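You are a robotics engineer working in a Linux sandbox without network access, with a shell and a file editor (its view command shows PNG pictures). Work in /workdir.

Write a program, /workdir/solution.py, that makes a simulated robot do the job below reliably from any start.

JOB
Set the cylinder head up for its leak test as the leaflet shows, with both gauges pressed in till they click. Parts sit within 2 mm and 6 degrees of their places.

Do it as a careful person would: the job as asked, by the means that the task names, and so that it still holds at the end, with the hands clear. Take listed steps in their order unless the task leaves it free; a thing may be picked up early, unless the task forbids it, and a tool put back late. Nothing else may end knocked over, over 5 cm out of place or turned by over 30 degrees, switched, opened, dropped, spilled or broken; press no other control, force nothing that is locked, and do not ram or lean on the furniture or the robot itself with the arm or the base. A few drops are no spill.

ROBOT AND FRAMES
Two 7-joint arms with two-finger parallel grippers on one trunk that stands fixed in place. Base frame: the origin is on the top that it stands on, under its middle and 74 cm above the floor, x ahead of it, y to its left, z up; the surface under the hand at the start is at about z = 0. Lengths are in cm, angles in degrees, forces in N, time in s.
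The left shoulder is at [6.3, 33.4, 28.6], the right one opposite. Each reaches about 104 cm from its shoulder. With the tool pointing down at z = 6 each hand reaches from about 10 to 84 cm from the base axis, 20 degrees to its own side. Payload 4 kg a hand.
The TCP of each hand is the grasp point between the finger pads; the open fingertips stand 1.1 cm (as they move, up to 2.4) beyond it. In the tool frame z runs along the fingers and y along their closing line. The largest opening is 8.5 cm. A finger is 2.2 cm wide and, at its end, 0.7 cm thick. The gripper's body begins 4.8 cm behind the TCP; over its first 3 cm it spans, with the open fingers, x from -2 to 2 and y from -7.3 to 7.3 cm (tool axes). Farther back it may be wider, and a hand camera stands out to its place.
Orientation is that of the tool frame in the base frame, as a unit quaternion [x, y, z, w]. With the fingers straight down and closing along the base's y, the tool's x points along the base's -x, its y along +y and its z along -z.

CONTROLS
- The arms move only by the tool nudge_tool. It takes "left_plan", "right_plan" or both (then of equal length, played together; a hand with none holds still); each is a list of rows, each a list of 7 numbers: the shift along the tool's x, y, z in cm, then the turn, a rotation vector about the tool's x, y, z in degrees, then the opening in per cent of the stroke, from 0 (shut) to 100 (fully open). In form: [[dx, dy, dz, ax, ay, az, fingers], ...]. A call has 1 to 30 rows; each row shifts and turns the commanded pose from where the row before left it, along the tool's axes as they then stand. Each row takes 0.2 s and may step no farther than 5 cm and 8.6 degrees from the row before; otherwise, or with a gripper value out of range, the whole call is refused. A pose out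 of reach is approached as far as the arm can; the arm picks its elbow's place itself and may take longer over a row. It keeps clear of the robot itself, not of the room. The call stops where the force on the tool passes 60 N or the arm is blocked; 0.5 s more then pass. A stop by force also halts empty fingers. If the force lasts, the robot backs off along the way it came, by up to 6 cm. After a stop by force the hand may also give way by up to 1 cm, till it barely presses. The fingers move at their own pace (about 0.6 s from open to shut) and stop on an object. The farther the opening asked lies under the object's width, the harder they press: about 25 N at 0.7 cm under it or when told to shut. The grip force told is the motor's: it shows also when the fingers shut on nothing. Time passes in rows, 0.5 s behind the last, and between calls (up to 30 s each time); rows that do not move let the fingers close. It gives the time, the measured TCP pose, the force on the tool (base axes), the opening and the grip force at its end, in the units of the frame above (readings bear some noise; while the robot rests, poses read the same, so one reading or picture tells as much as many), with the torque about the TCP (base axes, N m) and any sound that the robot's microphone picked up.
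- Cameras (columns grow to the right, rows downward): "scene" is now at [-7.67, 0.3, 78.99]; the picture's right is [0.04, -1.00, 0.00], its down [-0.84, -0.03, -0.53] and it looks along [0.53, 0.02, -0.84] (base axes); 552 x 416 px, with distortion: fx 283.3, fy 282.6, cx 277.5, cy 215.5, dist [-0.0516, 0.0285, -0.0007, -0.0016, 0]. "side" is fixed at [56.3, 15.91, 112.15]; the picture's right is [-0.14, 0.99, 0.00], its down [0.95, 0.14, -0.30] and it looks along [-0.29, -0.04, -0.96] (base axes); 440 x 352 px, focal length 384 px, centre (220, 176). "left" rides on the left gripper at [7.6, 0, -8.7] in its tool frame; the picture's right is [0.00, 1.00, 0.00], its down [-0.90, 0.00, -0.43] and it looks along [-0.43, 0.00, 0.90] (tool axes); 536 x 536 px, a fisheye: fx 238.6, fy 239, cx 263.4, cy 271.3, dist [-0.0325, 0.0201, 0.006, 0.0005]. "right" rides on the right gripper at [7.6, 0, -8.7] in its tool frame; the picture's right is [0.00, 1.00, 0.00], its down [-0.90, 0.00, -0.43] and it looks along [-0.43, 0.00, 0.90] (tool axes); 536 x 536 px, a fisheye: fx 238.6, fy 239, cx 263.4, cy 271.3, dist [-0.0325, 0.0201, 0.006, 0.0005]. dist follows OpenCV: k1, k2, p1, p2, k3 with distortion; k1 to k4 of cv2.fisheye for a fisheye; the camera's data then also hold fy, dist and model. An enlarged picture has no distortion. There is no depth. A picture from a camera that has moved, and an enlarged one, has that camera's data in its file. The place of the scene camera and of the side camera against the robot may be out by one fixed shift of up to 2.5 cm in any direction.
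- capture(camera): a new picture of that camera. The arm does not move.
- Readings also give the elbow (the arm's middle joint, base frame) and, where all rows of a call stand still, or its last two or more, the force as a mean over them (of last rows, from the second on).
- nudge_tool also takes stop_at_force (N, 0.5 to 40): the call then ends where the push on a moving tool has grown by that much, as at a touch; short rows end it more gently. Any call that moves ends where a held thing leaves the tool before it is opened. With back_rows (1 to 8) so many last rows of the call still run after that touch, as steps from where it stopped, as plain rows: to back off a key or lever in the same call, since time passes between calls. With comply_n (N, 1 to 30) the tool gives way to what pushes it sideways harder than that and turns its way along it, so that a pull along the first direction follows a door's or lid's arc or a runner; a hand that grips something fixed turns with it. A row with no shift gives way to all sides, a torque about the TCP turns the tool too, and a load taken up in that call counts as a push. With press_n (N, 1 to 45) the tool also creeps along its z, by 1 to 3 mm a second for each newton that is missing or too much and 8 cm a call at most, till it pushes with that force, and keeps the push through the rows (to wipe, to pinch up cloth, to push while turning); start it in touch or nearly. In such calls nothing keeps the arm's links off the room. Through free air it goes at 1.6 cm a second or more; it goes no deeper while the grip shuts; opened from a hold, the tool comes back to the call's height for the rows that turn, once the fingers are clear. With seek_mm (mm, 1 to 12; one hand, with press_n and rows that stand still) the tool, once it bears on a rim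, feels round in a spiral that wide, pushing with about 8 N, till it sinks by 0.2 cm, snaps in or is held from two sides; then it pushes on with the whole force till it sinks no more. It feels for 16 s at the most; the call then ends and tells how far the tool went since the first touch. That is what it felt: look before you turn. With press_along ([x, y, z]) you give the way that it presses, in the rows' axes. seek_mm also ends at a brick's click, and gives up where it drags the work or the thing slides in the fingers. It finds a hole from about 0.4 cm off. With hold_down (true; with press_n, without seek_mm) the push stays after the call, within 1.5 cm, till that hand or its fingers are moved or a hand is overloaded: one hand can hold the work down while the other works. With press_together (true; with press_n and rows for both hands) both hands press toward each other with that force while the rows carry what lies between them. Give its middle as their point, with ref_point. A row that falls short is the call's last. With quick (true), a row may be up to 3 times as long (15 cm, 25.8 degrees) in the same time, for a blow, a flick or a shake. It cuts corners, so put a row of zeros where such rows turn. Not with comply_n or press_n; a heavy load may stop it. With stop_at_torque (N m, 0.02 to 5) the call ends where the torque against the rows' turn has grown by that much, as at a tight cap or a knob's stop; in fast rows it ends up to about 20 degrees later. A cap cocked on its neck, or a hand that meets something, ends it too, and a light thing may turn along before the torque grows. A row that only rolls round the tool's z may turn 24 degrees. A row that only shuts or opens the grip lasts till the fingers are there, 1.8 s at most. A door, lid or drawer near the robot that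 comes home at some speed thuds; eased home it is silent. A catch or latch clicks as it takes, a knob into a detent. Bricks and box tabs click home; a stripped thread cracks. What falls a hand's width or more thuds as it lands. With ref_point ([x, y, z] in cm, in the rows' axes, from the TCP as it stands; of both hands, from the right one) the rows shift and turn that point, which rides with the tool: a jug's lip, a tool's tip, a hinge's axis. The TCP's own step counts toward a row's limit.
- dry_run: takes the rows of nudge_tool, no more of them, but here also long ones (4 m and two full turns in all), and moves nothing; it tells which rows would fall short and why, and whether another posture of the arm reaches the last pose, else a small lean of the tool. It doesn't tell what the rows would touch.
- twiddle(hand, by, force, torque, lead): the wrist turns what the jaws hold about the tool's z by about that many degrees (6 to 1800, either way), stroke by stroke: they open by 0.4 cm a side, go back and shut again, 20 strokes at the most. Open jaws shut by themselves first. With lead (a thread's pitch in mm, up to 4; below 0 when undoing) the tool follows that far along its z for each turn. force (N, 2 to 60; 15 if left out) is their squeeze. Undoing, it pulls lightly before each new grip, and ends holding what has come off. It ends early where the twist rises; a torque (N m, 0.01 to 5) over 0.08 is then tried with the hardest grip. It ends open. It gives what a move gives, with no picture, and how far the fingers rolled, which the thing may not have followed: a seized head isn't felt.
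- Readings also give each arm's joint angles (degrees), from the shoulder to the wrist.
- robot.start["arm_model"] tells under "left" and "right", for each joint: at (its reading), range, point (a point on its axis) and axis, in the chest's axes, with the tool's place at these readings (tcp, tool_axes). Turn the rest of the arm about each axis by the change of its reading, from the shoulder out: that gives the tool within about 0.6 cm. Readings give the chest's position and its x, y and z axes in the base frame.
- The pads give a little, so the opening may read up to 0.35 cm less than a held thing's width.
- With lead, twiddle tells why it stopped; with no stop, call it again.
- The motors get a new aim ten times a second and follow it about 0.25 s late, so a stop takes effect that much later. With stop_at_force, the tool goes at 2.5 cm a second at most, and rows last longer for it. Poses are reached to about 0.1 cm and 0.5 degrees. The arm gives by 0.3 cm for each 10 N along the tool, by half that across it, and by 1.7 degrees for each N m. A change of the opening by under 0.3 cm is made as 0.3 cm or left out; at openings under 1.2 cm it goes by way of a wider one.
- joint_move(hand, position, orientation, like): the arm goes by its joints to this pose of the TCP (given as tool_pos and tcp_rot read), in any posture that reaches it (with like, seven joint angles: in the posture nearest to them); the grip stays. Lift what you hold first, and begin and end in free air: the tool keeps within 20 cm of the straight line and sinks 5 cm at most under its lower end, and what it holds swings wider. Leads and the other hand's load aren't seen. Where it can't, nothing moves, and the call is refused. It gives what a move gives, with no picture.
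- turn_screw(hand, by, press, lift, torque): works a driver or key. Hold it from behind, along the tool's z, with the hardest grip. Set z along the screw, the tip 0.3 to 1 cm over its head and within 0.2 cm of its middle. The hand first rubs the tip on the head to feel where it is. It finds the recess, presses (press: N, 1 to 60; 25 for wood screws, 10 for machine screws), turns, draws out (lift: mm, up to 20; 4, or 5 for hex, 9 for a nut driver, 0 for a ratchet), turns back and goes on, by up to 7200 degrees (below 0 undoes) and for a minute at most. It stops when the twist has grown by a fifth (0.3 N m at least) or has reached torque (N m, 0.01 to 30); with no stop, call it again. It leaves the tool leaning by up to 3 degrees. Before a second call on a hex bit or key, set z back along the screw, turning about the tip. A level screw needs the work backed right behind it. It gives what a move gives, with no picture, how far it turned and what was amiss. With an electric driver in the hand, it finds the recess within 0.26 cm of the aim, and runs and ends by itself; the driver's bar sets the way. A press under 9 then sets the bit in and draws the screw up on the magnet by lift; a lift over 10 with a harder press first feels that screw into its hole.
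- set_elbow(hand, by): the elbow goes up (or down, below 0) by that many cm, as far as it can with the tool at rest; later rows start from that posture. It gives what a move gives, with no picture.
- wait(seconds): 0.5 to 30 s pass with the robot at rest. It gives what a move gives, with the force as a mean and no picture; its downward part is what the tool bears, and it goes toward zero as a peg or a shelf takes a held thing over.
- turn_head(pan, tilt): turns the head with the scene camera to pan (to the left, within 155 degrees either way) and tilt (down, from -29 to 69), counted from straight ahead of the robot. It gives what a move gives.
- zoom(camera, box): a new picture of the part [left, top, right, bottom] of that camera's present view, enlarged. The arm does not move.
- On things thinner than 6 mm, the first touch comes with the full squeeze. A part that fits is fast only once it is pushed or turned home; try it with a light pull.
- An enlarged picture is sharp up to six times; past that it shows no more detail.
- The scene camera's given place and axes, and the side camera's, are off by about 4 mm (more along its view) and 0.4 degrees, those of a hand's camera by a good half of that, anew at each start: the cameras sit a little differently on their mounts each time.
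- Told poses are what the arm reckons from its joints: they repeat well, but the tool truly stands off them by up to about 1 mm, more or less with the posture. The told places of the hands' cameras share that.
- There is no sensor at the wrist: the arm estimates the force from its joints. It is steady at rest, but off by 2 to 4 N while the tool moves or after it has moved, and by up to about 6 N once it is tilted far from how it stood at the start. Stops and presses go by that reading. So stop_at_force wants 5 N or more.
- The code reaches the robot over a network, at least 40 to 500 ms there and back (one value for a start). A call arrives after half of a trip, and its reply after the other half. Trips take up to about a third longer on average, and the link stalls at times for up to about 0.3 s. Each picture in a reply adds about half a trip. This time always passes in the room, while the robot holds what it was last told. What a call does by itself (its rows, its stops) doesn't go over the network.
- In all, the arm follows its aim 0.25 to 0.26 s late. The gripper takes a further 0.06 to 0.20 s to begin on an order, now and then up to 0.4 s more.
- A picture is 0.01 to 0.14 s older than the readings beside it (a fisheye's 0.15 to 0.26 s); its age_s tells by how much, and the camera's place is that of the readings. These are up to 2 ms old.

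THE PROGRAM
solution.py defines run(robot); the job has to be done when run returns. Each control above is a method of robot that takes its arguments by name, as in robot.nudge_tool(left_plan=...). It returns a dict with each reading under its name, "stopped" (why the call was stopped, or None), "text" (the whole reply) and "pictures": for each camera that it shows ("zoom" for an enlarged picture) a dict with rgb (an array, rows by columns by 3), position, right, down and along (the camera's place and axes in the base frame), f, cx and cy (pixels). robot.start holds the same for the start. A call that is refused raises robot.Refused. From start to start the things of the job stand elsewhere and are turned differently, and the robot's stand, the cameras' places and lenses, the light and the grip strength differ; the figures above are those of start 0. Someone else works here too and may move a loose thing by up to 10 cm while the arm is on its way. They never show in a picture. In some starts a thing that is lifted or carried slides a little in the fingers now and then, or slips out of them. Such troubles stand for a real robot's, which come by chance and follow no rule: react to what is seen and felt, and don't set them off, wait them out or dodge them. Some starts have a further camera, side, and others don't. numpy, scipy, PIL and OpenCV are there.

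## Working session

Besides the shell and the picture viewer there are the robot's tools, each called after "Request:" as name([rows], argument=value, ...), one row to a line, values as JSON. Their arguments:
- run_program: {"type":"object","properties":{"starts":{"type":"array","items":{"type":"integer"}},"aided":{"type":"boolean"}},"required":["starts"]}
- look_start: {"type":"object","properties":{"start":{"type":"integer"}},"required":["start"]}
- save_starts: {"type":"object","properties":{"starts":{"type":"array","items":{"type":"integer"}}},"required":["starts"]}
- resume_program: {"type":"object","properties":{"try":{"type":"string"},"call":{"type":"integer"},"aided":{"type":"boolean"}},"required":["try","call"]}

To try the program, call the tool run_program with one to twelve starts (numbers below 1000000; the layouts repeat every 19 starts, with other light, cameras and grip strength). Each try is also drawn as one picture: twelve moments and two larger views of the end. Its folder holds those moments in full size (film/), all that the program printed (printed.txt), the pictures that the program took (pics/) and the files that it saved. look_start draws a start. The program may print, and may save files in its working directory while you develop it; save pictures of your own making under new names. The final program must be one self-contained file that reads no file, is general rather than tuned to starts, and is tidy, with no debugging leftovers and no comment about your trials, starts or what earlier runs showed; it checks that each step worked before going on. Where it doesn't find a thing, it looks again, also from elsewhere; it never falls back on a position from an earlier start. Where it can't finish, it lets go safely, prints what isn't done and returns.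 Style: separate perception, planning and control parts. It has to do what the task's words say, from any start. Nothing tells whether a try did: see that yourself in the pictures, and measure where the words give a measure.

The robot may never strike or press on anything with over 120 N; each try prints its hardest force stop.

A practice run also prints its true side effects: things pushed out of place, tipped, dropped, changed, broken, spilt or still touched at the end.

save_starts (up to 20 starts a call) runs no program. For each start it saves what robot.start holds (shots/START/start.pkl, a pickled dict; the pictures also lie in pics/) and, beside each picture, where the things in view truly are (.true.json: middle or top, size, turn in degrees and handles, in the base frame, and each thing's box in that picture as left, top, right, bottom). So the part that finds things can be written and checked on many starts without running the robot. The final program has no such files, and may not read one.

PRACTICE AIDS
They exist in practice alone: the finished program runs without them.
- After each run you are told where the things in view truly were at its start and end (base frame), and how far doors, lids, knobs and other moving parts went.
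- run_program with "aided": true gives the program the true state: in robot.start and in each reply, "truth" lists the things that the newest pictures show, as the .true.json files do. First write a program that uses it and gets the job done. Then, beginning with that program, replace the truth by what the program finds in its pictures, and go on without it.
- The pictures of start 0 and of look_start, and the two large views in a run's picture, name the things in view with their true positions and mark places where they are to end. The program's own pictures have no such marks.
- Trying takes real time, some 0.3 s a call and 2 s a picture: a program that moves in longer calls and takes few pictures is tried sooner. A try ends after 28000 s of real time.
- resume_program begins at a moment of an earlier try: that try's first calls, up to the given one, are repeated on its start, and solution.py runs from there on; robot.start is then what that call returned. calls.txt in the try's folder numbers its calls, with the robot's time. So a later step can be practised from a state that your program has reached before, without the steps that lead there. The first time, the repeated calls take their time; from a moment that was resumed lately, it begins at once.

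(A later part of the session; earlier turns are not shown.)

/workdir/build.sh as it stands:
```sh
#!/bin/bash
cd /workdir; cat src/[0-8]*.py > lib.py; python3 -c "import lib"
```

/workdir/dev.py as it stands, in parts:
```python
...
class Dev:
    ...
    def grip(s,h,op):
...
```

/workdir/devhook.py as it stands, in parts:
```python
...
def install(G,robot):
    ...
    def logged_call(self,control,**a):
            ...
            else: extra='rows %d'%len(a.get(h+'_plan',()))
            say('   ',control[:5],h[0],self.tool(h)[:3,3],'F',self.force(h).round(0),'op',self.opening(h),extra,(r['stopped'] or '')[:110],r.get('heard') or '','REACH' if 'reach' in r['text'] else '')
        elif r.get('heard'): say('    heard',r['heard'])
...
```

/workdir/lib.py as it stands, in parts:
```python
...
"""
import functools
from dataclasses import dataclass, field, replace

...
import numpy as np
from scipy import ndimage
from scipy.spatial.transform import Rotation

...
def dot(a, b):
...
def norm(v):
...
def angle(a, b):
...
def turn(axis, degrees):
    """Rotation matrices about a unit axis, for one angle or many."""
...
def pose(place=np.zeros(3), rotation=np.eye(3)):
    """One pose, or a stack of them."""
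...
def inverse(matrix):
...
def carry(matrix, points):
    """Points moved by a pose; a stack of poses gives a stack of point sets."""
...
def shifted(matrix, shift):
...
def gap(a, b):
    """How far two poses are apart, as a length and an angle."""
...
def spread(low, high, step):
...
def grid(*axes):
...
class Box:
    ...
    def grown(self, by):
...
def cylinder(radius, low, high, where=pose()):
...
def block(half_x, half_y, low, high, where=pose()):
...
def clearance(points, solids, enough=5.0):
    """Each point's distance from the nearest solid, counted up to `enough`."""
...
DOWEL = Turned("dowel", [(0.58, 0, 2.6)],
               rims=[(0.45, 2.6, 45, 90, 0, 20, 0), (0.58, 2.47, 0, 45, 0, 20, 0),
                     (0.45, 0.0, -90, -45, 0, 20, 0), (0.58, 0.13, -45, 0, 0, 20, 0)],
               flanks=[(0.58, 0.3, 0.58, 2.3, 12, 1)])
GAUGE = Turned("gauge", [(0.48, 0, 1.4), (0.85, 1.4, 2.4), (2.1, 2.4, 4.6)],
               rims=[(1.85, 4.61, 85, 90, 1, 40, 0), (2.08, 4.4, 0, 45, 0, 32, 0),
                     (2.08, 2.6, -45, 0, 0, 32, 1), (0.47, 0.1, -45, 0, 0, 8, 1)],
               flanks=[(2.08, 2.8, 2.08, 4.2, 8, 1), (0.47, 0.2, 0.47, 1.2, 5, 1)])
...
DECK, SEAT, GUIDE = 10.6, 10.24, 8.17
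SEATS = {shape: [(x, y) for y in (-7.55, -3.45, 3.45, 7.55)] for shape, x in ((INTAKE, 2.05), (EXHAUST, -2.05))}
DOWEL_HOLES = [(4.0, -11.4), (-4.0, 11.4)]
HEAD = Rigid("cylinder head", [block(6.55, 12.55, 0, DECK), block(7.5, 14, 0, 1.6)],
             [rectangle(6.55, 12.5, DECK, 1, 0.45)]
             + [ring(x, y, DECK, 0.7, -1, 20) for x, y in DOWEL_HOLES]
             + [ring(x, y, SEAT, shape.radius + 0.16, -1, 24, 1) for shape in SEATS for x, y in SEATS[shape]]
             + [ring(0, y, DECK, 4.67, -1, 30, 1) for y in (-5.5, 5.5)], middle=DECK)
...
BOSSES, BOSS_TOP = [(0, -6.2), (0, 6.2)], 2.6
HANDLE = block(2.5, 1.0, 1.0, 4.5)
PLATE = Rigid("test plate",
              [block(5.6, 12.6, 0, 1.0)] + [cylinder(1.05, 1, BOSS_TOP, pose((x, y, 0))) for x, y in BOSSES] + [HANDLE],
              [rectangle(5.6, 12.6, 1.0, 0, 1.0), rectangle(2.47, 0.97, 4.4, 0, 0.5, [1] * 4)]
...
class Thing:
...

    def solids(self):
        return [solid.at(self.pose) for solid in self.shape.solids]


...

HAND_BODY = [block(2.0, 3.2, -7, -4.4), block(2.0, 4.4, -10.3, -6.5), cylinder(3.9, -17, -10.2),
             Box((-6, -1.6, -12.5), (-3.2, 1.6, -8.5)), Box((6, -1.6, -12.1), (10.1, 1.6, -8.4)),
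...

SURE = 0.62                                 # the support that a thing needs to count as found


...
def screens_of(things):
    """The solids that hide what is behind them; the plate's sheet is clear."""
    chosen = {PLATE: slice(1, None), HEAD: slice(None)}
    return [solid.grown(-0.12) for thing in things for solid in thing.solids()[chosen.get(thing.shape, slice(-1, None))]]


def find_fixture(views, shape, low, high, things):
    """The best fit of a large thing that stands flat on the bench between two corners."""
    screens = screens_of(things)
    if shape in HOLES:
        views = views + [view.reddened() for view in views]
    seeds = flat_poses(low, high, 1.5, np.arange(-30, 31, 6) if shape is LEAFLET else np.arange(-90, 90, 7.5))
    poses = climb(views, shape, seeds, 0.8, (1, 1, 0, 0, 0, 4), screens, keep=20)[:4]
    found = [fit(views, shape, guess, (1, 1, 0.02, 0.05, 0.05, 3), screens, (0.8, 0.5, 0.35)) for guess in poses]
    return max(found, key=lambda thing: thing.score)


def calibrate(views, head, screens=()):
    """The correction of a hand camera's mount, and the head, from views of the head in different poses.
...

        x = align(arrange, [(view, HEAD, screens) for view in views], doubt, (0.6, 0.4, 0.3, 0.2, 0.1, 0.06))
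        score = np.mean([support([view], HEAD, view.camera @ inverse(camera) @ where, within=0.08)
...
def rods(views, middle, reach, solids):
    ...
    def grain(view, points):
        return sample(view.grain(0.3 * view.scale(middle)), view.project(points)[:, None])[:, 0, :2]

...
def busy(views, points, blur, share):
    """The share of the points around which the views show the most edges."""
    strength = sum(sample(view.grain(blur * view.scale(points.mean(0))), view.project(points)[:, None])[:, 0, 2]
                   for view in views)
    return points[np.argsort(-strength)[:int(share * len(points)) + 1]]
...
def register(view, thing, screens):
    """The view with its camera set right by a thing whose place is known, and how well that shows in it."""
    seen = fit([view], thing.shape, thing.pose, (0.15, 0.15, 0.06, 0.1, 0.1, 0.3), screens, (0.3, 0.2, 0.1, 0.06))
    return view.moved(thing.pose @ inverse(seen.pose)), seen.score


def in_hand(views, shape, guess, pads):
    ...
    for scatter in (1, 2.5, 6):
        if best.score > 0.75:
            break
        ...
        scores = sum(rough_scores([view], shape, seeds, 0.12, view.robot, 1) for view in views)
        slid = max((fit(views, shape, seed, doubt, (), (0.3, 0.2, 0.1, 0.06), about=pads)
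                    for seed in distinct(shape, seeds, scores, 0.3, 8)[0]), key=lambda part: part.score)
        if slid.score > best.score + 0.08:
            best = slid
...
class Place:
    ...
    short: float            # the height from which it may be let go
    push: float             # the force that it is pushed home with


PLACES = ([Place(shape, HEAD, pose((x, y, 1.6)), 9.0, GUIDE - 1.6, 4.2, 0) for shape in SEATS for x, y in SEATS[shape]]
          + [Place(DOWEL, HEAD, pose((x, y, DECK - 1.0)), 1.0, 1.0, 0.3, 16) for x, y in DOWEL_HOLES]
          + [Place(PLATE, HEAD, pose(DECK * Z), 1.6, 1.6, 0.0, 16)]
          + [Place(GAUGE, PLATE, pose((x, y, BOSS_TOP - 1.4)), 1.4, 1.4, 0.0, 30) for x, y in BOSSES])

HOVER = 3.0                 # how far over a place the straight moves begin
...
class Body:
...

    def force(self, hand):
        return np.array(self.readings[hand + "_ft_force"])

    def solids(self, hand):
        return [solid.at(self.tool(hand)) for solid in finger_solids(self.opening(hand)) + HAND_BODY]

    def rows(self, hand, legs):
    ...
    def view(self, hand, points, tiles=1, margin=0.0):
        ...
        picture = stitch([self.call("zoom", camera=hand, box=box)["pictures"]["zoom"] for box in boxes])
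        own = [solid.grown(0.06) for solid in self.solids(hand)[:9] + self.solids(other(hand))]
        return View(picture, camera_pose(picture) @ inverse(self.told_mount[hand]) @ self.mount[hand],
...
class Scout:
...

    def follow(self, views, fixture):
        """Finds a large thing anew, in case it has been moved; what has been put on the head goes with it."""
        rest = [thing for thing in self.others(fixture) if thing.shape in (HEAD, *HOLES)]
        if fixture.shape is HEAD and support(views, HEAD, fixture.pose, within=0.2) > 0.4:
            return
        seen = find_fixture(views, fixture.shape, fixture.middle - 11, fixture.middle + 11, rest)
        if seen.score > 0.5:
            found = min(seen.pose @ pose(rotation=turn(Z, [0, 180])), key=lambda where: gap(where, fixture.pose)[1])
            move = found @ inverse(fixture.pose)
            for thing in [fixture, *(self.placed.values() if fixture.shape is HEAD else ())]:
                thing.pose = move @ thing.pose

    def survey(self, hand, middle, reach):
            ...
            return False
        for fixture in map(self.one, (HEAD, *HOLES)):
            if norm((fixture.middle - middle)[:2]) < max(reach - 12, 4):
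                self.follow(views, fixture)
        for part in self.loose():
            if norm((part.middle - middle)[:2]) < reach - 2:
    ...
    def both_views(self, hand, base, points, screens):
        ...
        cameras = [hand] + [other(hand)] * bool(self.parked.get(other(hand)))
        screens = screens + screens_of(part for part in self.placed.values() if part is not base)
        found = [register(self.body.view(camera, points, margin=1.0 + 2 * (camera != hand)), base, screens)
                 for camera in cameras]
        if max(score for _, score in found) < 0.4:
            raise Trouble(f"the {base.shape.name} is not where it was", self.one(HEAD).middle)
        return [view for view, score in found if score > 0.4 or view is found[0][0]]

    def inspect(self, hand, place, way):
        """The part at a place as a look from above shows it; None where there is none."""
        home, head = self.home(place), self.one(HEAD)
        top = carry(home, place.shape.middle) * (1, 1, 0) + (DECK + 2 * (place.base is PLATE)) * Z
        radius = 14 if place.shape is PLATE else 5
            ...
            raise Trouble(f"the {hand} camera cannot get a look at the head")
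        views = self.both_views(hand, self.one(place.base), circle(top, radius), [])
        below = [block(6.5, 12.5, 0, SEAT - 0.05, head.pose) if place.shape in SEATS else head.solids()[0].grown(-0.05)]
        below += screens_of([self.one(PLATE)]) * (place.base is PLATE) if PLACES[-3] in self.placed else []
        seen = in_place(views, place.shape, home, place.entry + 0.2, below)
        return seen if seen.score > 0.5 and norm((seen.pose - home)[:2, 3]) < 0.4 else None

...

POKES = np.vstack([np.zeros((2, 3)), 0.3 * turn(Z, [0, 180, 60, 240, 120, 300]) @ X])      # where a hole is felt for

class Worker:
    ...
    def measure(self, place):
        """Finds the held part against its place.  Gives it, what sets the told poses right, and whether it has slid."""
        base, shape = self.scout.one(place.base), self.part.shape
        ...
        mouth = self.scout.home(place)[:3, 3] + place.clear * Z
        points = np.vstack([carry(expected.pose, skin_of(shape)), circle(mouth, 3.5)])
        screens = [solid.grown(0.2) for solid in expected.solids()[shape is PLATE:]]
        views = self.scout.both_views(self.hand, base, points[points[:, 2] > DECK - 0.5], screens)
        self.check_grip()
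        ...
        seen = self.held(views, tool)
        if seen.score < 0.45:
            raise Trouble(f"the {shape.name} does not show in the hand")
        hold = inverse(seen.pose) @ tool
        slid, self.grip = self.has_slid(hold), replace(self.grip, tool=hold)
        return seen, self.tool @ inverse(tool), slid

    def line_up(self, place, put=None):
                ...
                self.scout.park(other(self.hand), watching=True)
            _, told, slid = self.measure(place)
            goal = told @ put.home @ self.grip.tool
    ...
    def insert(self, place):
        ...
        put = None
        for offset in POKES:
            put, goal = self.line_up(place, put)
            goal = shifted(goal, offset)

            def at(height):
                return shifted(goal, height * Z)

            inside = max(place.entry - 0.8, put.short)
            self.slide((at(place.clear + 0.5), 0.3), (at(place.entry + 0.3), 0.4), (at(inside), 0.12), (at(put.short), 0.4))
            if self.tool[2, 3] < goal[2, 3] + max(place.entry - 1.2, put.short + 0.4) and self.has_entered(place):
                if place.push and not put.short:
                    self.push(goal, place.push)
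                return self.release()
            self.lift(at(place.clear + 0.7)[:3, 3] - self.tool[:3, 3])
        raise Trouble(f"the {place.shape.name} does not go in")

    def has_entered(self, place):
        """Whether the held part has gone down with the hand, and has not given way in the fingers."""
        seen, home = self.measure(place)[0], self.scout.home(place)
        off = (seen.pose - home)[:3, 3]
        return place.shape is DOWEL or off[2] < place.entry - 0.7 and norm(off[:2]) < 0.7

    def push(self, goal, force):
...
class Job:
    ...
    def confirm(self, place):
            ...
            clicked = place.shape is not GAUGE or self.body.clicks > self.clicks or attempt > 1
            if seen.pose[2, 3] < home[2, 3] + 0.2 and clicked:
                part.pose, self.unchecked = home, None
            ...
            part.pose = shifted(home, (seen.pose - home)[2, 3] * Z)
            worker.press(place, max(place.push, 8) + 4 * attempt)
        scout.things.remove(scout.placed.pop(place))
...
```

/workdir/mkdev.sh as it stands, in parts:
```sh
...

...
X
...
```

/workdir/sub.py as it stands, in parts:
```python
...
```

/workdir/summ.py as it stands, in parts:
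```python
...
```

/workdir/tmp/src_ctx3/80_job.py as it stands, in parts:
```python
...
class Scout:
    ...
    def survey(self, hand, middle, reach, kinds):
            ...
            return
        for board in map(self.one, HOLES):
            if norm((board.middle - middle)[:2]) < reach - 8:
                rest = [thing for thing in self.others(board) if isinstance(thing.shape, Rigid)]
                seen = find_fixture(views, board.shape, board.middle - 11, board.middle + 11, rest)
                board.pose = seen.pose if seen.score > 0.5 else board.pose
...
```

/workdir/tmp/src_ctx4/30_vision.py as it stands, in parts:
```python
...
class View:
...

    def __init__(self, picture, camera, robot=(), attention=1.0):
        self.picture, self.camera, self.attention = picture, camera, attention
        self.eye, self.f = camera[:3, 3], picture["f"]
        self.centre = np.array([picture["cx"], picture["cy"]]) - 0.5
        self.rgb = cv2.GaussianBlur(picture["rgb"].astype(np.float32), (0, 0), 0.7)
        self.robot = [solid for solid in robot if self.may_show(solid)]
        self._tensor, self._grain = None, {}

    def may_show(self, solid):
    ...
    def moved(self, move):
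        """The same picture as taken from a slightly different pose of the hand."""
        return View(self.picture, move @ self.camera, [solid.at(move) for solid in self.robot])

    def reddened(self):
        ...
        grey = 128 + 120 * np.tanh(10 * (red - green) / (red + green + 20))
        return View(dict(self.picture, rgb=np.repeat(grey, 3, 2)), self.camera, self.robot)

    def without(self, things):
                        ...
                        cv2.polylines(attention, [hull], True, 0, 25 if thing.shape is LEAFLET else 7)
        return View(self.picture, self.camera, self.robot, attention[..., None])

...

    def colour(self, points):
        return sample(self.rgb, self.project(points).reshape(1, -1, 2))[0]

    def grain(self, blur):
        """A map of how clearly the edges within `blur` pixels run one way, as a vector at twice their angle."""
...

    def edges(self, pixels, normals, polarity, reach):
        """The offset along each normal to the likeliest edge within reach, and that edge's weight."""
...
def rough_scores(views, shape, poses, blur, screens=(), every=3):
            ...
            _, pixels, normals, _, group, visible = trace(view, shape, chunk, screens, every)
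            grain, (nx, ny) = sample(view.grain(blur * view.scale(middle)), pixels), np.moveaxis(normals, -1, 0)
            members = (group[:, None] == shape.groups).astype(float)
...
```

```bash
cd /workdir; cat > tmp/e1.py <<'EOF'
from sub import sub
sub('40','''    seen = fit([view], thing.shape, thing.pose, (0.15, 0.15, 0.06, 0.1, 0.1, 0.3), screens, (0.3, 0.2, 0.1, 0.06))
    return view.moved(thing.pose @ inverse(seen.pose)), seen.score
''','''    shifts = grid(spread(-0.36, 0.36, 0.06), spread(-0.36, 0.36, 0.06), [0])
    scores = rough_scores([view], thing.shape, shifted(thing.pose, shifts), 0.05, view.robot + screens, 1)
    doubt, likeliest = (0.2, 0.2, 0.06, 0.1, 0.1, 0.3), shifts[np.argmax(scores - 0.3 * dot(shifts, shifts))]
    seen = best_of(fit([view], thing.shape, shifted(thing.pose, shift), doubt, screens, (0.12, 0.1, 0.06))
                   for shift in (0 * Z, likeliest))
    return view.moved(thing.pose @ inverse(seen.pose)) if seen.score > FAINT else view, seen.score
''')
sub('40','''SURE = 0.62                                 # the support that a thing needs to count as found
''','''SURE, FAINT = 0.62, 0.4     # the support that a new thing needs to count as found, and one that is expected there


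def best_of(things):
    return max(things, key=lambda thing: thing.score)
''')
sub('40','''    found = [fit(views, shape, guess, (1, 1, 0.02, 0.05, 0.05, 3), screens, (0.8, 0.5, 0.35)) for guess in poses]
    return max(found, key=lambda thing: thing.score)
''','''    return best_of(fit(views, shape, guess, (1, 1, 0.02, 0.05, 0.05, 3), screens, (0.8, 0.5, 0.35)) for guess in poses)
''')
sub('40','def calibrate(views, head, screens=()):','def calibrate(views, head):')
sub('40','[(view, HEAD, screens) for view in views], doubt','[(view, HEAD, ()) for view in views], doubt')
sub('40','if best.score > 0.75:','if best.score > 0.7:')
sub('40','''        slid = max((fit(views, shape, seed, doubt, (), (0.3, 0.2, 0.1, 0.06), about=pads)
                    for seed in distinct(shape, seeds, scores, 0.3, 8)[0]), key=lambda part: part.score)
''','''        slid = best_of(fit(views, shape, seed, doubt, (), (0.3, 0.2, 0.1, 0.06), about=pads)
                       for seed in distinct(shape, seeds, scores, 0.3, 8)[0])
''')
# places
sub('60','''    push: float             # the force that it is pushed home with


PLACES = ([Place(shape, HEAD, pose((x, y, 1.6)), 9.0, GUIDE - 1.6, 4.2, 0) for shape in SEATS for x, y in SEATS[shape]]
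          + [Place(DOWEL, HEAD, pose((x, y, DECK - 1.0)), 1.0, 1.0, 0.3, 16) for x, y in DOWEL_HOLES]
          + [Place(PLATE, HEAD, pose(DECK * Z), 1.6, 1.6, 0.0, 16)]
          + [Place(GAUGE, PLATE, pose((x, y, BOSS_TOP - 1.4)), 1.4, 1.4, 0.0, 30) for x, y in BOSSES])
''','''    play: float             # how far off the middle its hole still catches it
    feel: float             # the force on the way in that counts as being blocked
    push: float             # the force that it is pushed home with


PLACES = ([Place(shape, HEAD, pose((x, y, 1.6)), 9.0, GUIDE - 1.6, 4.2, 0.3, 8, 8) for shape in SEATS for x, y in SEATS[shape]]
          + [Place(DOWEL, HEAD, pose((x, y, DECK - 1.0)), 1.0, 1.0, 0.3, 0.15, 14, 16) for x, y in DOWEL_HOLES]
          + [Place(PLATE, HEAD, pose(DECK * Z), 1.6, 1.6, 0.0, 0.15, 12, 16)]
          + [Place(GAUGE, PLATE, pose((x, y, BOSS_TOP - 1.4)), 1.4, 1.4, 0.0, 0.2, 14, 30) for x, y in BOSSES])
''')
sub('70','''    def force(self, hand):
        return np.array(self.readings[hand + "_ft_force"])

    def solids(self, hand):
        return [solid.at(self.tool(hand)) for solid in finger_solids(self.opening(hand)) + HAND_BODY]
''','''    def solids(self, hand, body=HAND_BODY):
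        return [solid.at(self.tool(hand)) for solid in finger_solids(self.opening(hand)) + body]
''')
sub('70','''self.solids(hand)[:9] + self.solids(other(hand))]''','''self.solids(hand, [PALM]) + self.solids(other(hand))]''')
sub('20','''HAND_BODY = [block(2.0, 3.2, -7, -4.4), block''','''PALM = block(2.0, 3.2, -7, -4.4)
HAND_BODY = [PALM, block''')
sub('80','''    def follow(self, views, fixture):
        """Finds a large thing anew, in case it has been moved; what has been put on the head goes with it."""
        rest = [thing for thing in self.others(fixture) if thing.shape in (HEAD, *HOLES)]
        if fixture.shape is HEAD and support(views, HEAD, fixture.pose, within=0.2) > 0.4:
            return
        seen = find_fixture(views, fixture.shape, fixture.middle - 11, fixture.middle + 11, rest)
        if seen.score > 0.5:
            found = min(seen.pose @ pose(rotation=turn(Z, [0, 180])), key=lambda where: gap(where, fixture.pose)[1])
            move = found @ inverse(fixture.pose)
            for thing in [fixture, *(self.placed.values() if fixture.shape is HEAD else ())]:
                thing.pose = move @ thing.pose
''','''    def follow(self, views, board):
        """Finds a board anew, in case it has been moved."""
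        seen = find_fixture(views, board.shape, board.middle - 11, board.middle + 11, [self.one(HEAD)])
        if seen.score > 0.5:
            board.pose = seen.pose
''')
sub('80','''        for fixture in map(self.one, (HEAD, *HOLES)):
            if norm((fixture.middle - middle)[:2]) < max(reach - 12, 4):
                self.follow(views, fixture)
''','''        for board in map(self.one, HOLES):
            if norm((board.middle - middle)[:2]) < max(reach - 12, 4):
                self.follow(views, board)
''')
sub('80','''        screens = screens + screens_of(part for part in self.placed.values() if part is not base)
        found = [register(self.body.view(camera, points, margin=1.0 + 2 * (camera != hand)), base, screens)
                 for camera in cameras]
        if max(score for _, score in found) < 0.4:
            raise Trouble(f"the {base.shape.name} is not where it was", self.one(HEAD).middle)
        return [view for view, score in found if score > 0.4 or view is found[0][0]]
''','''        screens = screens + [solid.grown(0.3) for part in self.placed.values() if part is not base for solid in part.solids()]
        own, *watching = [register(self.body.view(camera, points, margin=1.0 + 2 * (camera != hand)), base, screens)
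                          for camera in cameras]
        return [own[0]] + [view for view, score in watching if score > FAINT]
''')
sub('80','''        below = [block(6.5, 12.5, 0, SEAT - 0.05, head.pose) if place.shape in SEATS else head.solids()[0].grown(-0.05)]
        below += screens_of([self.one(PLATE)]) * (place.base is PLATE) if PLACES[-3] in self.placed else []
        seen = in_place(views, place.shape, home, place.entry + 0.2, below)
''','''        casting = block(6.5, 12.5, 0, (SEAT if place.shape in SEATS else DECK) - 0.05, head.pose)
        seen = in_place(views, place.shape, home, place.entry + 0.2, [casting] if base is head else screens_of([base]))
''')
sub('80','''        home, head = self.home(place), self.one(HEAD)
''','''        home, head, base = self.home(place), self.one(HEAD), self.one(place.base)
''')
sub('80','self.both_views(hand, self.one(place.base), circle(top, radius), [])','self.both_views(hand, base, circle(top, radius), [])')
sub('85','''POKES = np.vstack([np.zeros((2, 3)), 0.3 * turn(Z, [0, 180, 60, 240, 120, 300]) @ X])      # where a hole is felt for''',
'''POKES = np.vstack([np.zeros((2, 3)), turn(Z, [0, 180, 60, 240, 120, 300]) @ X])     # the ways in which a hole is felt for''')
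sub('85','''        """Finds the held part against its place.  Gives it, what sets the told poses right, and whether it has slid."""''',
'''        """Finds the held part against its place.  Gives what sets the told poses right, and whether it has slid."""''')
sub('85','''circle(mouth, 3.5)])
        screens = [solid.grown(0.2) for solid in expected.solids()[shape is PLATE:]]
''','''circle(mouth, 4.5)])
        screens = [solid.grown(0.2) for solid in expected.solids(opaque=True)]
''')
sub('20','''    def solids(self):
        return [solid.at(self.pose) for solid in self.shape.solids]
''','''    def solids(self, opaque=False):
        """Its solids, or only those that cannot be seen through."""
        return [solid.at(self.pose) for solid in self.shape.solids if not opaque or solid is not CLEAR_SHEET]
''')
sub('20','''HANDLE = block(2.5, 1.0, 1.0, 4.5)''','''CLEAR_SHEET, HANDLE = block(5.6, 12.6, 0, 1.0), block(2.5, 1.0, 1.0, 4.5)''')
sub('20','''[block(5.6, 12.6, 0, 1.0)] + [cylinder(1.05, 1, BOSS_TOP, pose((x, y, 0))) for x, y in BOSSES] + [HANDLE]''','''[CLEAR_SHEET] + [cylinder(1.05, 1, BOSS_TOP, pose((x, y, 0))) for x, y in BOSSES] + [HANDLE]''')
sub('40','''    """The solids that hide what is behind them; the plate's sheet is clear."""
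    chosen = {PLATE: slice(1, None), HEAD: slice(None)}
    return [solid.grown(-0.12) for thing in things for solid in thing.solids()[chosen.get(thing.shape, slice(-1, None))]]
''','''    """The solids that are bulky enough to hide what is behind them."""
    return [solid.grown(-0.12) for thing in things
            for solid in (thing.solids(opaque=True) if thing.shape in (HEAD, PLATE) else thing.solids()[-1:])]
''')
sub('85','''        if seen.score < 0.45:
            raise Trouble(f"the {shape.name} does not show in the hand")''','''        if seen.score < 0.3:
            raise Trouble(f"the {shape.name} does not show in the hand")''')
sub('85','return seen, self.tool @ inverse(tool), slid','return self.tool @ inverse(tool), slid')
sub('85','_, told, slid = self.measure(place)','told, slid = self.measure(place)')
sub('85','''        for offset in POKES:
            put, goal = self.line_up(place, put)
            goal = shifted(goal, offset)

            def at(height):
                return shifted(goal, height * Z)

            inside = max(place.entry - 0.8, put.short)
            self.slide((at(place.clear + 0.5), 0.3), (at(place.entry + 0.3), 0.4), (at(inside), 0.12), (at(put.short), 0.4))
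            if self.tool[2, 3] < goal[2, 3] + max(place.entry - 1.2, put.short + 0.4) and self.has_entered(place):
                if place.push and not put.short:
                    self.push(goal, place.push)
                return self.release()
            self.lift(at(place.clear + 0.7)[:3, 3] - self.tool[:3, 3])
        raise Trouble(f"the {place.shape.name} does not go in")

    def has_entered(self, place):
        """Whether the held part has gone down with the hand, and has not given way in the fingers."""
        seen, home = self.measure(place)[0], self.scout.home(place)
        off = (seen.pose - home)[:3, 3]
        return place.shape is DOWEL or off[2] < place.entry - 0.7 and norm(off[:2]) < 0.7
''','''        for way in POKES:
            put, goal = self.line_up(place, put)
            goal = shifted(goal, place.play * way)
            legs = ((place.clear + 0.5, 0.3), (place.entry + 0.3, 0.4), (max(place.entry - 0.8, put.short), 0.12), (put.short, 0.4))
            self.slide(*[(shifted(goal, height * Z), step) for height, step in legs], force=place.feel)
            inside = self.tool[2, 3] - goal[2, 3] < max(place.entry - 1.2, place.entry / 2, put.short + 0.4)
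            if inside and not self.has_given_way(place):
                if not put.short:
                    self.push(goal, place.push)
                return self.release()
            self.lift(goal[:3, 3] + (place.clear + 0.7) * Z - self.tool[:3, 3])
        raise Trouble(f"the {place.shape.name} does not go in")

    def has_given_way(self, place):
        """Whether the held part plainly shows to have moved in the fingers instead of going into its hole."""
        expected = Thing(place.shape, self.tool @ inverse(self.grip.tool))
        points, top = carry(self.tool, self.load()), place.shape.solids[-1].high[2] * Z
        self.body.rest(self.hand)
        view = self.body.view(self.hand, points[points[:, 2] > DECK - 0.5], margin=2.0)
        view.robot += screens_of([self.scout.one(place.base)])
        seen = self.held([view], self.tool)
        moved = norm(carry(seen.pose, top) - carry(expected.pose, top)) > 0.7 or angle(seen.axis, expected.axis) > 15
        return moved and seen.score > SURE and place.shape is not DOWEL
''')
sub('85','''            if seen.pose[2, 3] < home[2, 3] + 0.2 and clicked:''','''            if seen.pose[2, 3] < home[2, 3] + (0.3 if attempt else 0.18) and clicked:''')
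sub('85','worker.press(place, max(place.push, 8) + 4 * attempt)','worker.press(place, place.push + 4 * attempt)')
EOF
python3 tmp/e1.py; sed -i "s/'F',self.force(h).round(0)/'F',np.round(self.readings[h+'_ft_force'])/" devhook.py; ./mkdev.sh; python3 -m pyflakes lib.py 2>&1 | head; python3 -c "import lib"
```

```text
python3.13: No module named pyflakes
```

Request:
run_program(starts=[0,1,2,3], aided=true)

```text
start 0: the simulator could not run this start; take another

start 1: the simulator could not run this start; take another

start 2: the simulator could not run this start; take another

start 3: the simulator could not run this start; take another
```

```bash
cd /workdir; ls -lat runs | head -8; free -m; df -h /workdir /tmp | cat; du -sh runs; ps aux --sort=-%mem | head -5 | cut -c1-200
```

```text
total 200
drwxr-xr-x  4 agent agent  4096 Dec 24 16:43 016_start1
drwxr-xr-x  4 agent agent  4096 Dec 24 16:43 016_start2
drwxr-xr-x  4 agent agent  4096 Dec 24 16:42 016_start0
drwxr-xr-x  4 agent agent  4096 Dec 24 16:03 016_start3
drwxr-xr-x 44 agent agent  4096 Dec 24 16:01 .
drwxr-xr-x  9 agent agent  4096 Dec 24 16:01 ..
drwxr-xr-x  4 agent agent 20480 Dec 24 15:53 015_start9
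               total        used        free      shared  buff/cache   available
Mem:            3984         340        3594          13         272        3644
Swap:              0           0           0
Filesystem      Size  Used Avail Use% Mounted on
/dev/vda        252G  4.4G   77G   6% /
/dev/vda        252G  4.4G   77G   6% /
2.9G	runs
USER       PID %CPU %MEM    VSZ   RSS TTY      STAT START   TIME COMMAND
root         1  0.5  0.3  65692 13508 ?        S<Ll 13:07   1:13 /process_api --firecracker-init --addr 0.0.0.0:2024 --max-ws-buffer-size 32768 --block-local-connections --log-vsock-port 5002 --contro
agent    10597 50.0  0.1   7112  4240 ?        R    16:44   0:00 ps aux --sort=-%mem
agent    10599  0.0  0.0   7696  3428 ?        S    16:44   0:00 cut -c1-200
```

```bash
cd /workdir; for s in 0 1 2 3; do echo == $s; ls -la runs/016_start$s | head -12; ls runs/016_start$s | wc -l; cat runs/016_start$s/printed.txt 2>/dev/null | tail -5; tail -3 runs/016_start$s/trace.txt | cut -c1-200; ls runs/016_start$s/pics | wc -l; done
```

```text
== 0
total 31620
drwxr-xr-x  4 agent agent    4096 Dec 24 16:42 .
drwxr-xr-x 44 agent agent    4096 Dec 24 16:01 ..
drwxr-xr-x  2 agent agent    4096 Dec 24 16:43 .link
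-rw-r--r--  1 agent agent    2495 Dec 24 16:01 c0000.pkl
-rw-r--r--  1 agent agent     980 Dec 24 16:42 f012.pkl
drwxr-xr-x  2 agent agent    4096 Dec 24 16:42 pics
-rw-r--r--  1 agent agent       0 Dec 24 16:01 printed.txt
-rw-r--r--  1 agent agent  103275 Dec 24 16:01 solution.py
-rw-r--r--  1 agent agent    2711 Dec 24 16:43 trace.txt
-rw-r--r--  1 agent agent 3168059 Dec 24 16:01 v001.pkl
-rw-r--r--  1 agent agent 3167995 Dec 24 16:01 v002.pkl
22
 202.2   found v 12l 13l 14l 15l 16l [4, 4] ['e 0.87 [31.  36.5  4.8] 0', 'e 0.83 [31.1 26.1  4.8] 1', 'i 0.80 [37.  36.6  4.8] 1', 'e 0.83 [37.  41.7  4.8] 1', 'e 0.88 [42.5 33.3  0.8] 83', 'i 0.85 [
 202.2   picks intake valve [37.02 36.56  4.81] 1 18 w3.2 pitch -0 op 4.8 cost 1.4 z[ 0.    0.01 -1.  ] lift [0. 0. 6.] t15.2
 202.2 TAKE left  | call 98 real 2484
88
== 1
total 31640
drwxr-xr-x  4 agent agent    4096 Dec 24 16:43 .
drwxr-xr-x 44 agent agent    4096 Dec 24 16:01 ..
drwxr-xr-x  2 agent agent    4096 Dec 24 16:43 .link
-rw-r--r--  1 agent agent    2495 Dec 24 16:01 c0000.pkl
-rw-r--r--  1 agent agent     980 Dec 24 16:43 f012.pkl
drwxr-xr-x  2 agent agent    4096 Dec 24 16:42 pics
-rw-r--r--  1 agent agent       0 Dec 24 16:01 printed.txt
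-rw-r--r--  1 agent agent  103275 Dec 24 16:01 solution.py
-rw-r--r--  1 agent agent    2548 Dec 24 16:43 trace.txt
-rw-r--r--  1 agent agent 3168044 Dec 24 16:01 v001.pkl
-rw-r--r--  1 agent agent 3155758 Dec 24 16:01 v002.pkl
22
 208.3   fixture valve board 0.78 [29.68 13.53  3.4 ] t5
 208.3   found v 12l 13l 14l 15l 16l [4, 4] ['e 0.83 [17.9 34.9  4.4] 180', 'i 0.75 [33.7 37.1  2.5] 58'] t2431
 208.3 SURVEY left [17.68  5.53  0.  ] 15 | call 103 real 2517
88
== 2
total 31664
drwxr-xr-x  4 agent agent    4096 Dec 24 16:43 .
drwxr-xr-x 44 agent agent    4096 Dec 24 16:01 ..
drwxr-xr-x  2 agent agent    4096 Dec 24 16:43 .link
-rw-r--r--  1 agent agent    2495 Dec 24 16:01 c0000.pkl
-rw-r--r--  1 agent agent     980 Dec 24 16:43 f012.pkl
drwxr-xr-x  2 agent agent    4096 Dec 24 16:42 pics
-rw-r--r--  1 agent agent       0 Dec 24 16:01 printed.txt
-rw-r--r--  1 agent agent  103275 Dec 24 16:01 solution.py
-rw-r--r--  1 agent agent    2824 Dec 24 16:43 trace.txt
-rw-r--r--  1 agent agent 3158834 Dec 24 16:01 v001.pkl
-rw-r--r--  1 agent agent 3171091 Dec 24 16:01 v002.pkl
22
 214.3   found v 12l 13l 14l 15l 16l [4, 4] ['e 0.86 [29.5 34.5  4.8] 0', 'i 0.85 [28.4 29.4  4.8] 0', 'e 0.84 [24.9 41.   4.8] 0', 'e 0.81 [22.5 30.8  4.8] 1', 'i 0.79 [23.7 35.9  4.8] 0', 'i 0.77 [3
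 214.3   picks intake valve [30.72 39.55  4.81] 0 18 w3.2 pitch -0 op 4.8 cost 1.6 z[ 0. -0. -1.] lift [0. 0. 6.] t10.2
 214.3 TAKE left  | call 106 real 2487
88
== 3
total 31636
drwxr-xr-x  4 agent agent    4096 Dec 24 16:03 .
drwxr-xr-x 44 agent agent    4096 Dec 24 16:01 ..
drwxr-xr-x  2 agent agent    4096 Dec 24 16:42 .link
-rw-r--r--  1 agent agent    2495 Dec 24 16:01 c0000.pkl
drwxr-xr-x  2 agent agent    4096 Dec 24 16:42 pics
-rw-r--r--  1 agent agent       0 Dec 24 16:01 printed.txt
-rw-r--r--  1 agent agent  103275 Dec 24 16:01 solution.py
-rw-r--r--  1 agent agent    2451 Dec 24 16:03 trace.txt
-rw-r--r--  1 agent agent 3158828 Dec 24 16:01 v001.pkl
-rw-r--r--  1 agent agent 3171145 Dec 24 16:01 v002.pkl
-rw-r--r--  1 agent agent 3158815 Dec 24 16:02 v003.pkl
21
 159.2     joint l [39.96 37.4  22.46] F [ 2. -1. -2.] op 8.52 dq 0   
 164.4     joint l [20.43 50.83 21.76] F [ 3. -0. -2.] op 8.52 dq 0   
 166.5   fixture valve board 0.81 [24.1  34.07  3.4 ] t4
88
```

```bash
cd /workdir; dmesg 2>/dev/null | tail -5; cat > tmp/m1.py <<'EOF'
from rv import *
import resource,time,sys,lib
def rss(): return resource.getrusage(resource.RUSAGE_SELF).ru_maxrss//1024
print('import',rss())
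R=rec(sys.argv[1],'f',12); print('views',rss(),R['views'][0].rgb.shape)
for name in ('guesses','climb','rods','sift','find_fixture'):
    def mk(f,name):
        def g(*a,**k):
            r=f(*a,**k); print(name,rss()); return r
        return g
    setattr(lib,name,mk(getattr(lib,name),name))
t=time.time()
b=[x for x in R['things'] if x.shape is VALVE_BOARD][0]
lib.find_fixture(R['views'],VALVE_BOARD,b.middle-11,b.middle+11,R['things'][:1])
r=lib.find_parts(R['views'],{SH[k]:n for k,n in R['wanted'].items()},R['middle'],R['reach'],R['things'])
print([(p.shape.name[0],round(p.score,2),p.middle) for p in r],time.time()-t)
EOF
OMP_NUM_THREADS=1 python3 tmp/m1.py 016_start0; tail -32 runs/016_start1/trace.txt | grep -E 'fixture|calib' | cut -c1-150; python3 summ.py 1
```

```text
import 82
views 197 (1022, 1030, 3)
climb 963
find_fixture 963
sift 963
rods 963
climb 976
climb 1000
climb 1036
climb 1036
guesses 1036
sift 1036
[('e', np.float64(0.87), array([31.01, 36.51,  4.81])), ('e', np.float64(0.83), array([31.08, 26.1 ,  4.81])), ('i', np.float64(0.8), array([37.02, 36.56,  4.81])), ('e', np.float64(0.83), array([36.98, 41.72,  4.81])), ('e', np.float64(0.88), array([42.54, 33.34,  0.83])), ('i', np.float64(0.85), array([35.47, 21.67,  2.71])), ('i', np.float64(0.71), array([26.62, 40.62,  0.96])), ('i', np.float64(0.7), array([25.24, 32.  ,  0.96]))] 27.857260704040527
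  56.6   fixture cylinder head 0.99 [27.74 14.69 10.6 ] t5
  56.6   fixture valve board 0.78 [28.56 14.79  3.4 ] t3
  56.6   fixture gauge board 0.83 [ 35.78 -19.76   1.4 ] t3
  56.6   fixture leaflet 0.90 [56.33 21.37 -0.  ] t1
 118.9   calibrate v 1r 2l 3l 4r 5r 6r 7r [-0.12  0.18 -0.09] [-0.  -0.1 -0.1] 0.89 [27.54 14.92 10.58]
 167.8   calibrate v 8l 9l 10l 11l [ 0.17 -0.11 -0.27] [0.2 0.1 0.1] 0.87 [27.45 14.94 10.57]
 208.3   fixture valve board 0.78 [29.68 13.53  3.4 ] t5
== start 1 ['scene', 'right', 'left', 'side'] [38.43, 45.18, 36.64] [37.54, 3.18, 26.71] [6.8, 60.6] [-8.18  0.93 78.58] [-0.01, -0.01, 28.58]
    deck do [24.9, -1.6, 1.3] 161.0 0;    deck do [28.0, -15.4, 1.7] -81.0 0;    exhaust [18.1, 35.0, 4.4] 55.0 180;    exhaust [23.2, 47.2, 4.8] -87.0 0;    exhaust [28.9, 52.7, 4.8] -87.0 0;    exhaust [29.5, 42.3, 4.8] -87.0 0;    gauge b [35.8, -19.8, 0.7] -81.0 0;    intake  [23.0, 52.4, 4.8] -87.0 0;    intake  [23.5, 42.0, 4.8] -87.0 0;    intake  [29.2, 47.5, 4.8] -87.0 0;    intake  [33.9, 36.9, 2.6] 174.0 58;    leak te [56.3, 21.5, 13.3] -92.0 0;    test he [27.5, 15.0, 5.3] -90.0 0;    test pl [42.8, -29.1, 3.7] -82.0 0;    vacuum  [29.0, -21.8, 2.7] -81.0 0;    vacuum  [30.2, -29.2, 2.7] -81.0 0;
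```

```bash
cd /workdir; cat > tmp/e1.py <<'EOF'
from sub import sub
sub('00','import functools\n','import copy\nimport functools\n')
sub('00','from scipy import ndimage\n','')
sub('30','''    def __init__(self, picture, camera, robot=(), attention=1.0):
        self.picture, self.camera, self.attention = picture, camera, attention
        self.eye, self.f = camera[:3, 3], picture["f"]
        self.centre = np.array([picture["cx"], picture["cy"]]) - 0.5
        self.rgb = cv2.GaussianBlur(picture["rgb"].astype(np.float32), (0, 0), 0.7)
        self.robot = [solid for solid in robot if self.may_show(solid)]
        self._tensor, self._grain = None, {}
''','''    def __init__(self, picture, camera, robot=()):
        self.picture, self.camera, self.f = picture, camera, picture["f"]
        self.centre = np.array([picture["cx"], picture["cy"]]) - 0.5
        self.rgb = cv2.GaussianBlur(picture["rgb"].astype(np.float32), (0, 0), 0.7)
        self.robot = [solid for solid in robot if self.may_show(solid)]
        self.attention, self.maps = 1.0, {}

    def but(self, **changes):
        view = copy.copy(self)
        vars(view).update(changes, maps={})
        return view
''')
sub('30','''        return View(self.picture, move @ self.camera, [solid.at(move) for solid in self.robot])''',
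'''        return self.but(camera=move @ self.camera, robot=[solid.at(move) for solid in self.robot])''')
sub('30','''        return View(dict(self.picture, rgb=np.repeat(grey, 3, 2)), self.camera, self.robot)''',
'''        return self.but(rgb=cv2.GaussianBlur(np.repeat(grey, 3, 2), (0, 0), 0.7))''')
sub('30','''        return View(self.picture, self.camera, self.robot, attention[..., None])''','''        return self.but(attention=attention[..., None])''')
sub('30','''    def colour(self, points):
        return sample(self.rgb, self.project(points).reshape(1, -1, 2))[0]

''','')
s=open('src/30_vision.py').read()
a=s.index('    def grain(self, blur):'); b=s.index('    def edges(self, pixels')
s=s[:a]+'''    def grain(self, pixels, blur):
        """How clearly the edges within `blur` pixels run one way, as a vector at twice their angle, and their amount."""
        if not self.maps:
            image = np.log(self.rgb + 25)
            gx, gy = (cv2.Sobel(image, cv2.CV_32F, i, 1 - i, scale=1 / 8) for i in (1, 0))
            xx, yy, xy = dot(gx, gx) / 3, dot(gy, gy) / 3, dot(gx, gy) / 3
            floor = max(6 * np.median((xx + yy)[::4, ::4]), 0.012 ** 2)
            self.maps[0] = np.dstack([xx - yy, 2 * xy, xx + yy]) / (xx + yy + 8 * floor)[..., None] * self.attention
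        sigma = 2 ** (np.clip(round(2 * np.log2(blur)), 0, 9).item() / 2)
        shrink = max(1, int(sigma / 1.4))
        if sigma not in self.maps:
            smooth = cv2.resize(self.maps[0], None, fx=1 / shrink, fy=1 / shrink, interpolation=cv2.INTER_AREA)
            smooth = cv2.GaussianBlur(smooth, (0, 0), sigma / shrink)
            self.maps[sigma] = smooth / (smooth[..., 2:] + 0.03 + 0.15 / sigma)
        return sample(self.maps[sigma], (pixels + 0.5) / shrink - 0.5)

'''+s[b:]
open('src/30_vision.py','w').write(s)
sub('30','sample(view.grain(blur * view.scale(middle)), pixels), np','view.grain(pixels, blur * view.scale(middle)), np')
sub('40','sample(view.grain(0.3 * view.scale(middle)), view.project(points)[:, None])[:, 0, :2]','view.grain(view.project(points)[:, None], 0.3 * view.scale(middle))[:, 0, :2]')
sub('40','''sum(sample(view.grain(blur * view.scale(points.mean(0))), view.project(points)[:, None])[:, 0, 2]
                   for view in views)''','''sum(view.grain(view.project(points)[:, None], blur * view.scale(points.mean(0)))[:, 0, 2]
                   for view in views)''')
sub('40','''    """The best fit of a large thing that stands flat on the bench between two corners."""
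    screens = screens_of(things)
    if shape in HOLES:
        views = views + [view.reddened() for view in views]
    seeds = flat_poses(low, high, 1.5, np.arange(-30, 31, 6) if shape is LEAFLET else np.arange(-90, 90, 7.5))
''','''    """The best fit of a large thing that stands flat on the bench between two corners, beside the known things."""
    screens = screens_of(things)
    views = [view.but() for view in views] + [view.reddened() for view in views if shape in HOLES]
    seeds = flat_poses(low, high, 1.5, np.arange(-30, 31, 6) if shape is LEAFLET else np.arange(-90, 90, 7.5))
    seeds = seeds[clearance(carry(seeds, shape.edges[::4, :3]), solids_of(things), 1).min(1) > -0.7]
''')
EOF
python3 tmp/e1.py; grep -n "ndimage\|\.eye\b\|\.colour" src/*.py | grep -v np.eye; ./build.sh; OMP_NUM_THREADS=1 python3 tmp/m1.py 016_start0; cat data.py | head -40
```

```text
import 81
views 196 (1022, 1030, 3)
climb 439
find_fixture 439
sift 439
rods 439
climb 439
climb 439
climb 439
climb 439
guesses 439
sift 439
[('e', np.float64(0.87), array([31.01, 36.51,  4.81])), ('e', np.float64(0.83), array([31.08, 26.1 ,  4.81])), ('i', np.float64(0.8), array([37.02, 36.56,  4.81])), ('e', np.float64(0.83), array([36.98, 41.72,  4.81])), ('e', np.float64(0.87), array([42.54, 33.34,  0.83])), ('i', np.float64(0.85), array([35.47, 21.67,  2.71])), ('i', np.float64(0.71), array([26.62, 40.62,  0.96])), ('i', np.float64(0.72), array([25.16, 32.01,  0.96]))] 24.082196474075317
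import pickle,glob,os,time
from lib import *
from dev import overlay, ortho
from mont import mont
NAME={'intake valve':'intake valve','exhaust valve':'exhaust valve','dowel':'deck dowel','gauge':'vacuum gauge','cylinder head':'test head','test plate':'test plate','valve board':'valve board','gauge board':'gauge board','leaflet':'leak test leaflet'}
def load(s):
    f=sorted(f for f in glob.glob(f'/workdir/runs/0*_start{s}/log.pkl') if '008'<=os.path.basename(os.path.dirname(f))[:3]<='010')[-1]
    return pickle.load(open(f,'rb'))
def views(L,tag,hand=None,mount=None):
    mount=mount or L['mount']; out=[]
    for v in L['views']:
        if v['tag'].startswith(tag) and hand in(None,v['hand']):
            w=View(v['pic'],v['tool']@mount[v['hand']],[s.grown(0.06).at(v['tool']) for s in finger_solids(v['opening'])+HAND_BODY[:1]]); w.tool=v['tool']; w.hand=v['hand']; out.append(w)
    return out
def truth(L,shape): return [t for t in L['truth'] if t['name']==NAME[shape.name]]
def yaw(t): return np.degrees(np.arctan2(t.pose[1,0],t.pose[0,0]))
```

```bash
cd /workdir; cat > tmp/t15.py <<'EOF'
from rv import *
import sys
regions = {HEAD: ((12, -20), (50, 30)), VALVE_BOARD: ((10, 10), (50, 60)), GAUGE_BOARD: ((10, -55), (50, 0)), LEAFLET: ((40, -20), (78, 40))}
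for d in sys.argv[1:]:
    views=[getview(d,n) for n in (1,2,3)]; found=[]
    for shape,(lo,hi) in regions.items(): found.append(find_fixture(views,shape,lo,hi,found[:1]))
    print(d,[('%.2f'%t.score,t.middle.round(1)[:2].tolist()) for t in found])
EOF
OMP_NUM_THREADS=1 python3 tmp/t15.py 016_start{0,1,2,3} 015_start{7,9}; python3 - <<'EOF'
import json,glob
for s in range(19):
    T={}
    for f in glob.glob(f'/workdir/shots/{s}/pics/*.true.json'):
        D=json.load(open(f))
        for t in (D if isinstance(D,list) else D.get('things',D)): T[t['name']]=t
    print(s,[(k[:7],T[k]['centre'][:2],T[k]['yaw']) for k in ('test head','valve board','gauge board','leak test leaflet') if k in T])
EOF
```

```text
016_start0 [('0.85', [32.3, 5.0]), ('0.78', [33.8, 33.9]), ('0.70', [36.6, -27.5]), ('0.83', [59.8, 10.1])]
016_start1 [('0.99', [27.7, 14.7]), ('0.69', [26.5, 44.4]), ('0.83', [35.8, -19.8]), ('0.90', [56.4, 21.4])]
016_start2 [('0.99', [27.5, 9.8]), ('0.84', [27.0, 37.5]), ('0.94', [31.2, -19.8]), ('0.81', [56.4, 20.1])]
016_start3 [('0.91', [22.5, 4.9]), ('0.74', [24.0, 33.9]), ('0.70', [25.2, -29.0]), ('0.78', [50.4, 9.6])]
015_start7 [('0.89', [27.4, 0.2]), ('0.76', [31.1, 27.3]), ('0.60', [30.2, -29.7]), ('0.78', [55.4, 5.5])]
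015_start9 [('0.85', [27.8, -0.3]), ('0.82', [28.2, 30.7]), ('0.81', [29.5, -33.8]), ('0.74', [55.8, 4.1])]
0 [('test he', [32.5, 5.0], -90.0), ('valve b', [34.0, 34.0], -90.0), ('leak te', [60.3, 10.2], -92.0)]
1 [('test he', [27.5, 15.0], -90.0), ('gauge b', [35.8, -19.8], -81.0), ('leak te', [56.3, 21.5], -92.0)]
2 [('test he', [27.5, 10.0], -90.0), ('gauge b', [31.1, -19.7], -89.0), ('leak te', [56.5, 20.2], -89.0)]
3 [('test he', [22.5, 5.0], -90.0), ('valve b', [24.0, 34.0], -90.0), ('leak te', [50.6, 9.6], -85.0)]
4 [('test he', [27.5, 0.0], -90.0), ('valve b', [27.4, 29.0], -95.0), ('leak te', [55.0, 7.4], -94.0)]
5 [('test he', [32.5, 5.0], -90.0), ('valve b', [34.0, 34.0], -90.0), ('leak te', [61.4, 13.7], -87.0)]
6 [('test he', [27.5, 10.0], -90.0), ('valve b', [28.6, 40.9], -101.0), ('leak te', [55.5, 20.5], -85.0)]
7 [('test he', [27.5, 0.0], -90.0), ('valve b', [31.3, 26.9], -96.0), ('leak te', [55.6, 5.5], -88.0)]
8 [('test he', [27.5, 0.0], -90.0), ('valve b', [29.8, 29.9], -94.0), ('leak te', [56.4, 4.3], -89.0)]
9 [('test he', [27.5, 0.0], -90.0), ('valve b', [27.9, 30.9], -86.0), ('leak te', [55.7, 4.3], -87.0)]
10 [('test he', [27.5, 0.0], -90.0), ('valve b', [29.0, 29.0], -90.0), ('leak te', [55.2, 5.9], -89.0)]
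11 [('test he', [22.5, 5.0], -90.0), ('gauge b', [25.0, -27.6], -92.0), ('leak te', [50.7, 16.8], -91.0)]
12 [('valve b', [23.9, 33.7], -90.0), ('gauge b', [27.2, -29.0], -93.0)]
13 [('test he', [27.5, 0.0], -90.0), ('gauge b', [31.5, -31.5], -90.0), ('leak te', [55.2, 7.2], -91.0)]
14 [('test he', [32.5, 5.0], -90.0), ('valve b', [35.6, 33.1], -96.0), ('leak te', [61.2, 3.7], -92.0)]
15 [('test he', [32.5, 5.0], -90.0), ('valve b', [34.0, 34.0], -90.0), ('leak te', [62.1, 13.6], -88.0)]
16 [('test he', [32.5, 5.0], -90.0), ('valve b', [34.9, 33.8], -85.0), ('gauge b', [36.5, -26.5], -90.0)]
17 [('test he', [22.5, 5.0], -90.0), ('gauge b', [26.5, -26.5], -90.0), ('leak te', [50.0, 12.2], -87.0)]
18 [('test he', [32.5, 5.0], -90.0), ('valve b', [34.0, 34.0], -90.0), ('leak te', [61.8, 14.0], -92.0)]
```

```bash
cd /workdir; rm -rf runs/016_* runs/01[1-4]_*; ./mkdev.sh; cat > memlog.sh <<'EOF'
#!/bin/bash
for i in $(seq 1 ${1:-240}); do echo $(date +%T) $(free -m | awk 'NR==2{print $3}') $(ps -eo rss,comm --sort=-rss | grep -i python | head -6 | awk '{printf "%d ", $1/1024}'); sleep 10; done > /workdir/tmp/mem.txt
EOF
chmod +x memlog.sh; nohup ./memlog.sh >/dev/null 2>&1 &
```

```text
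(no output)
```

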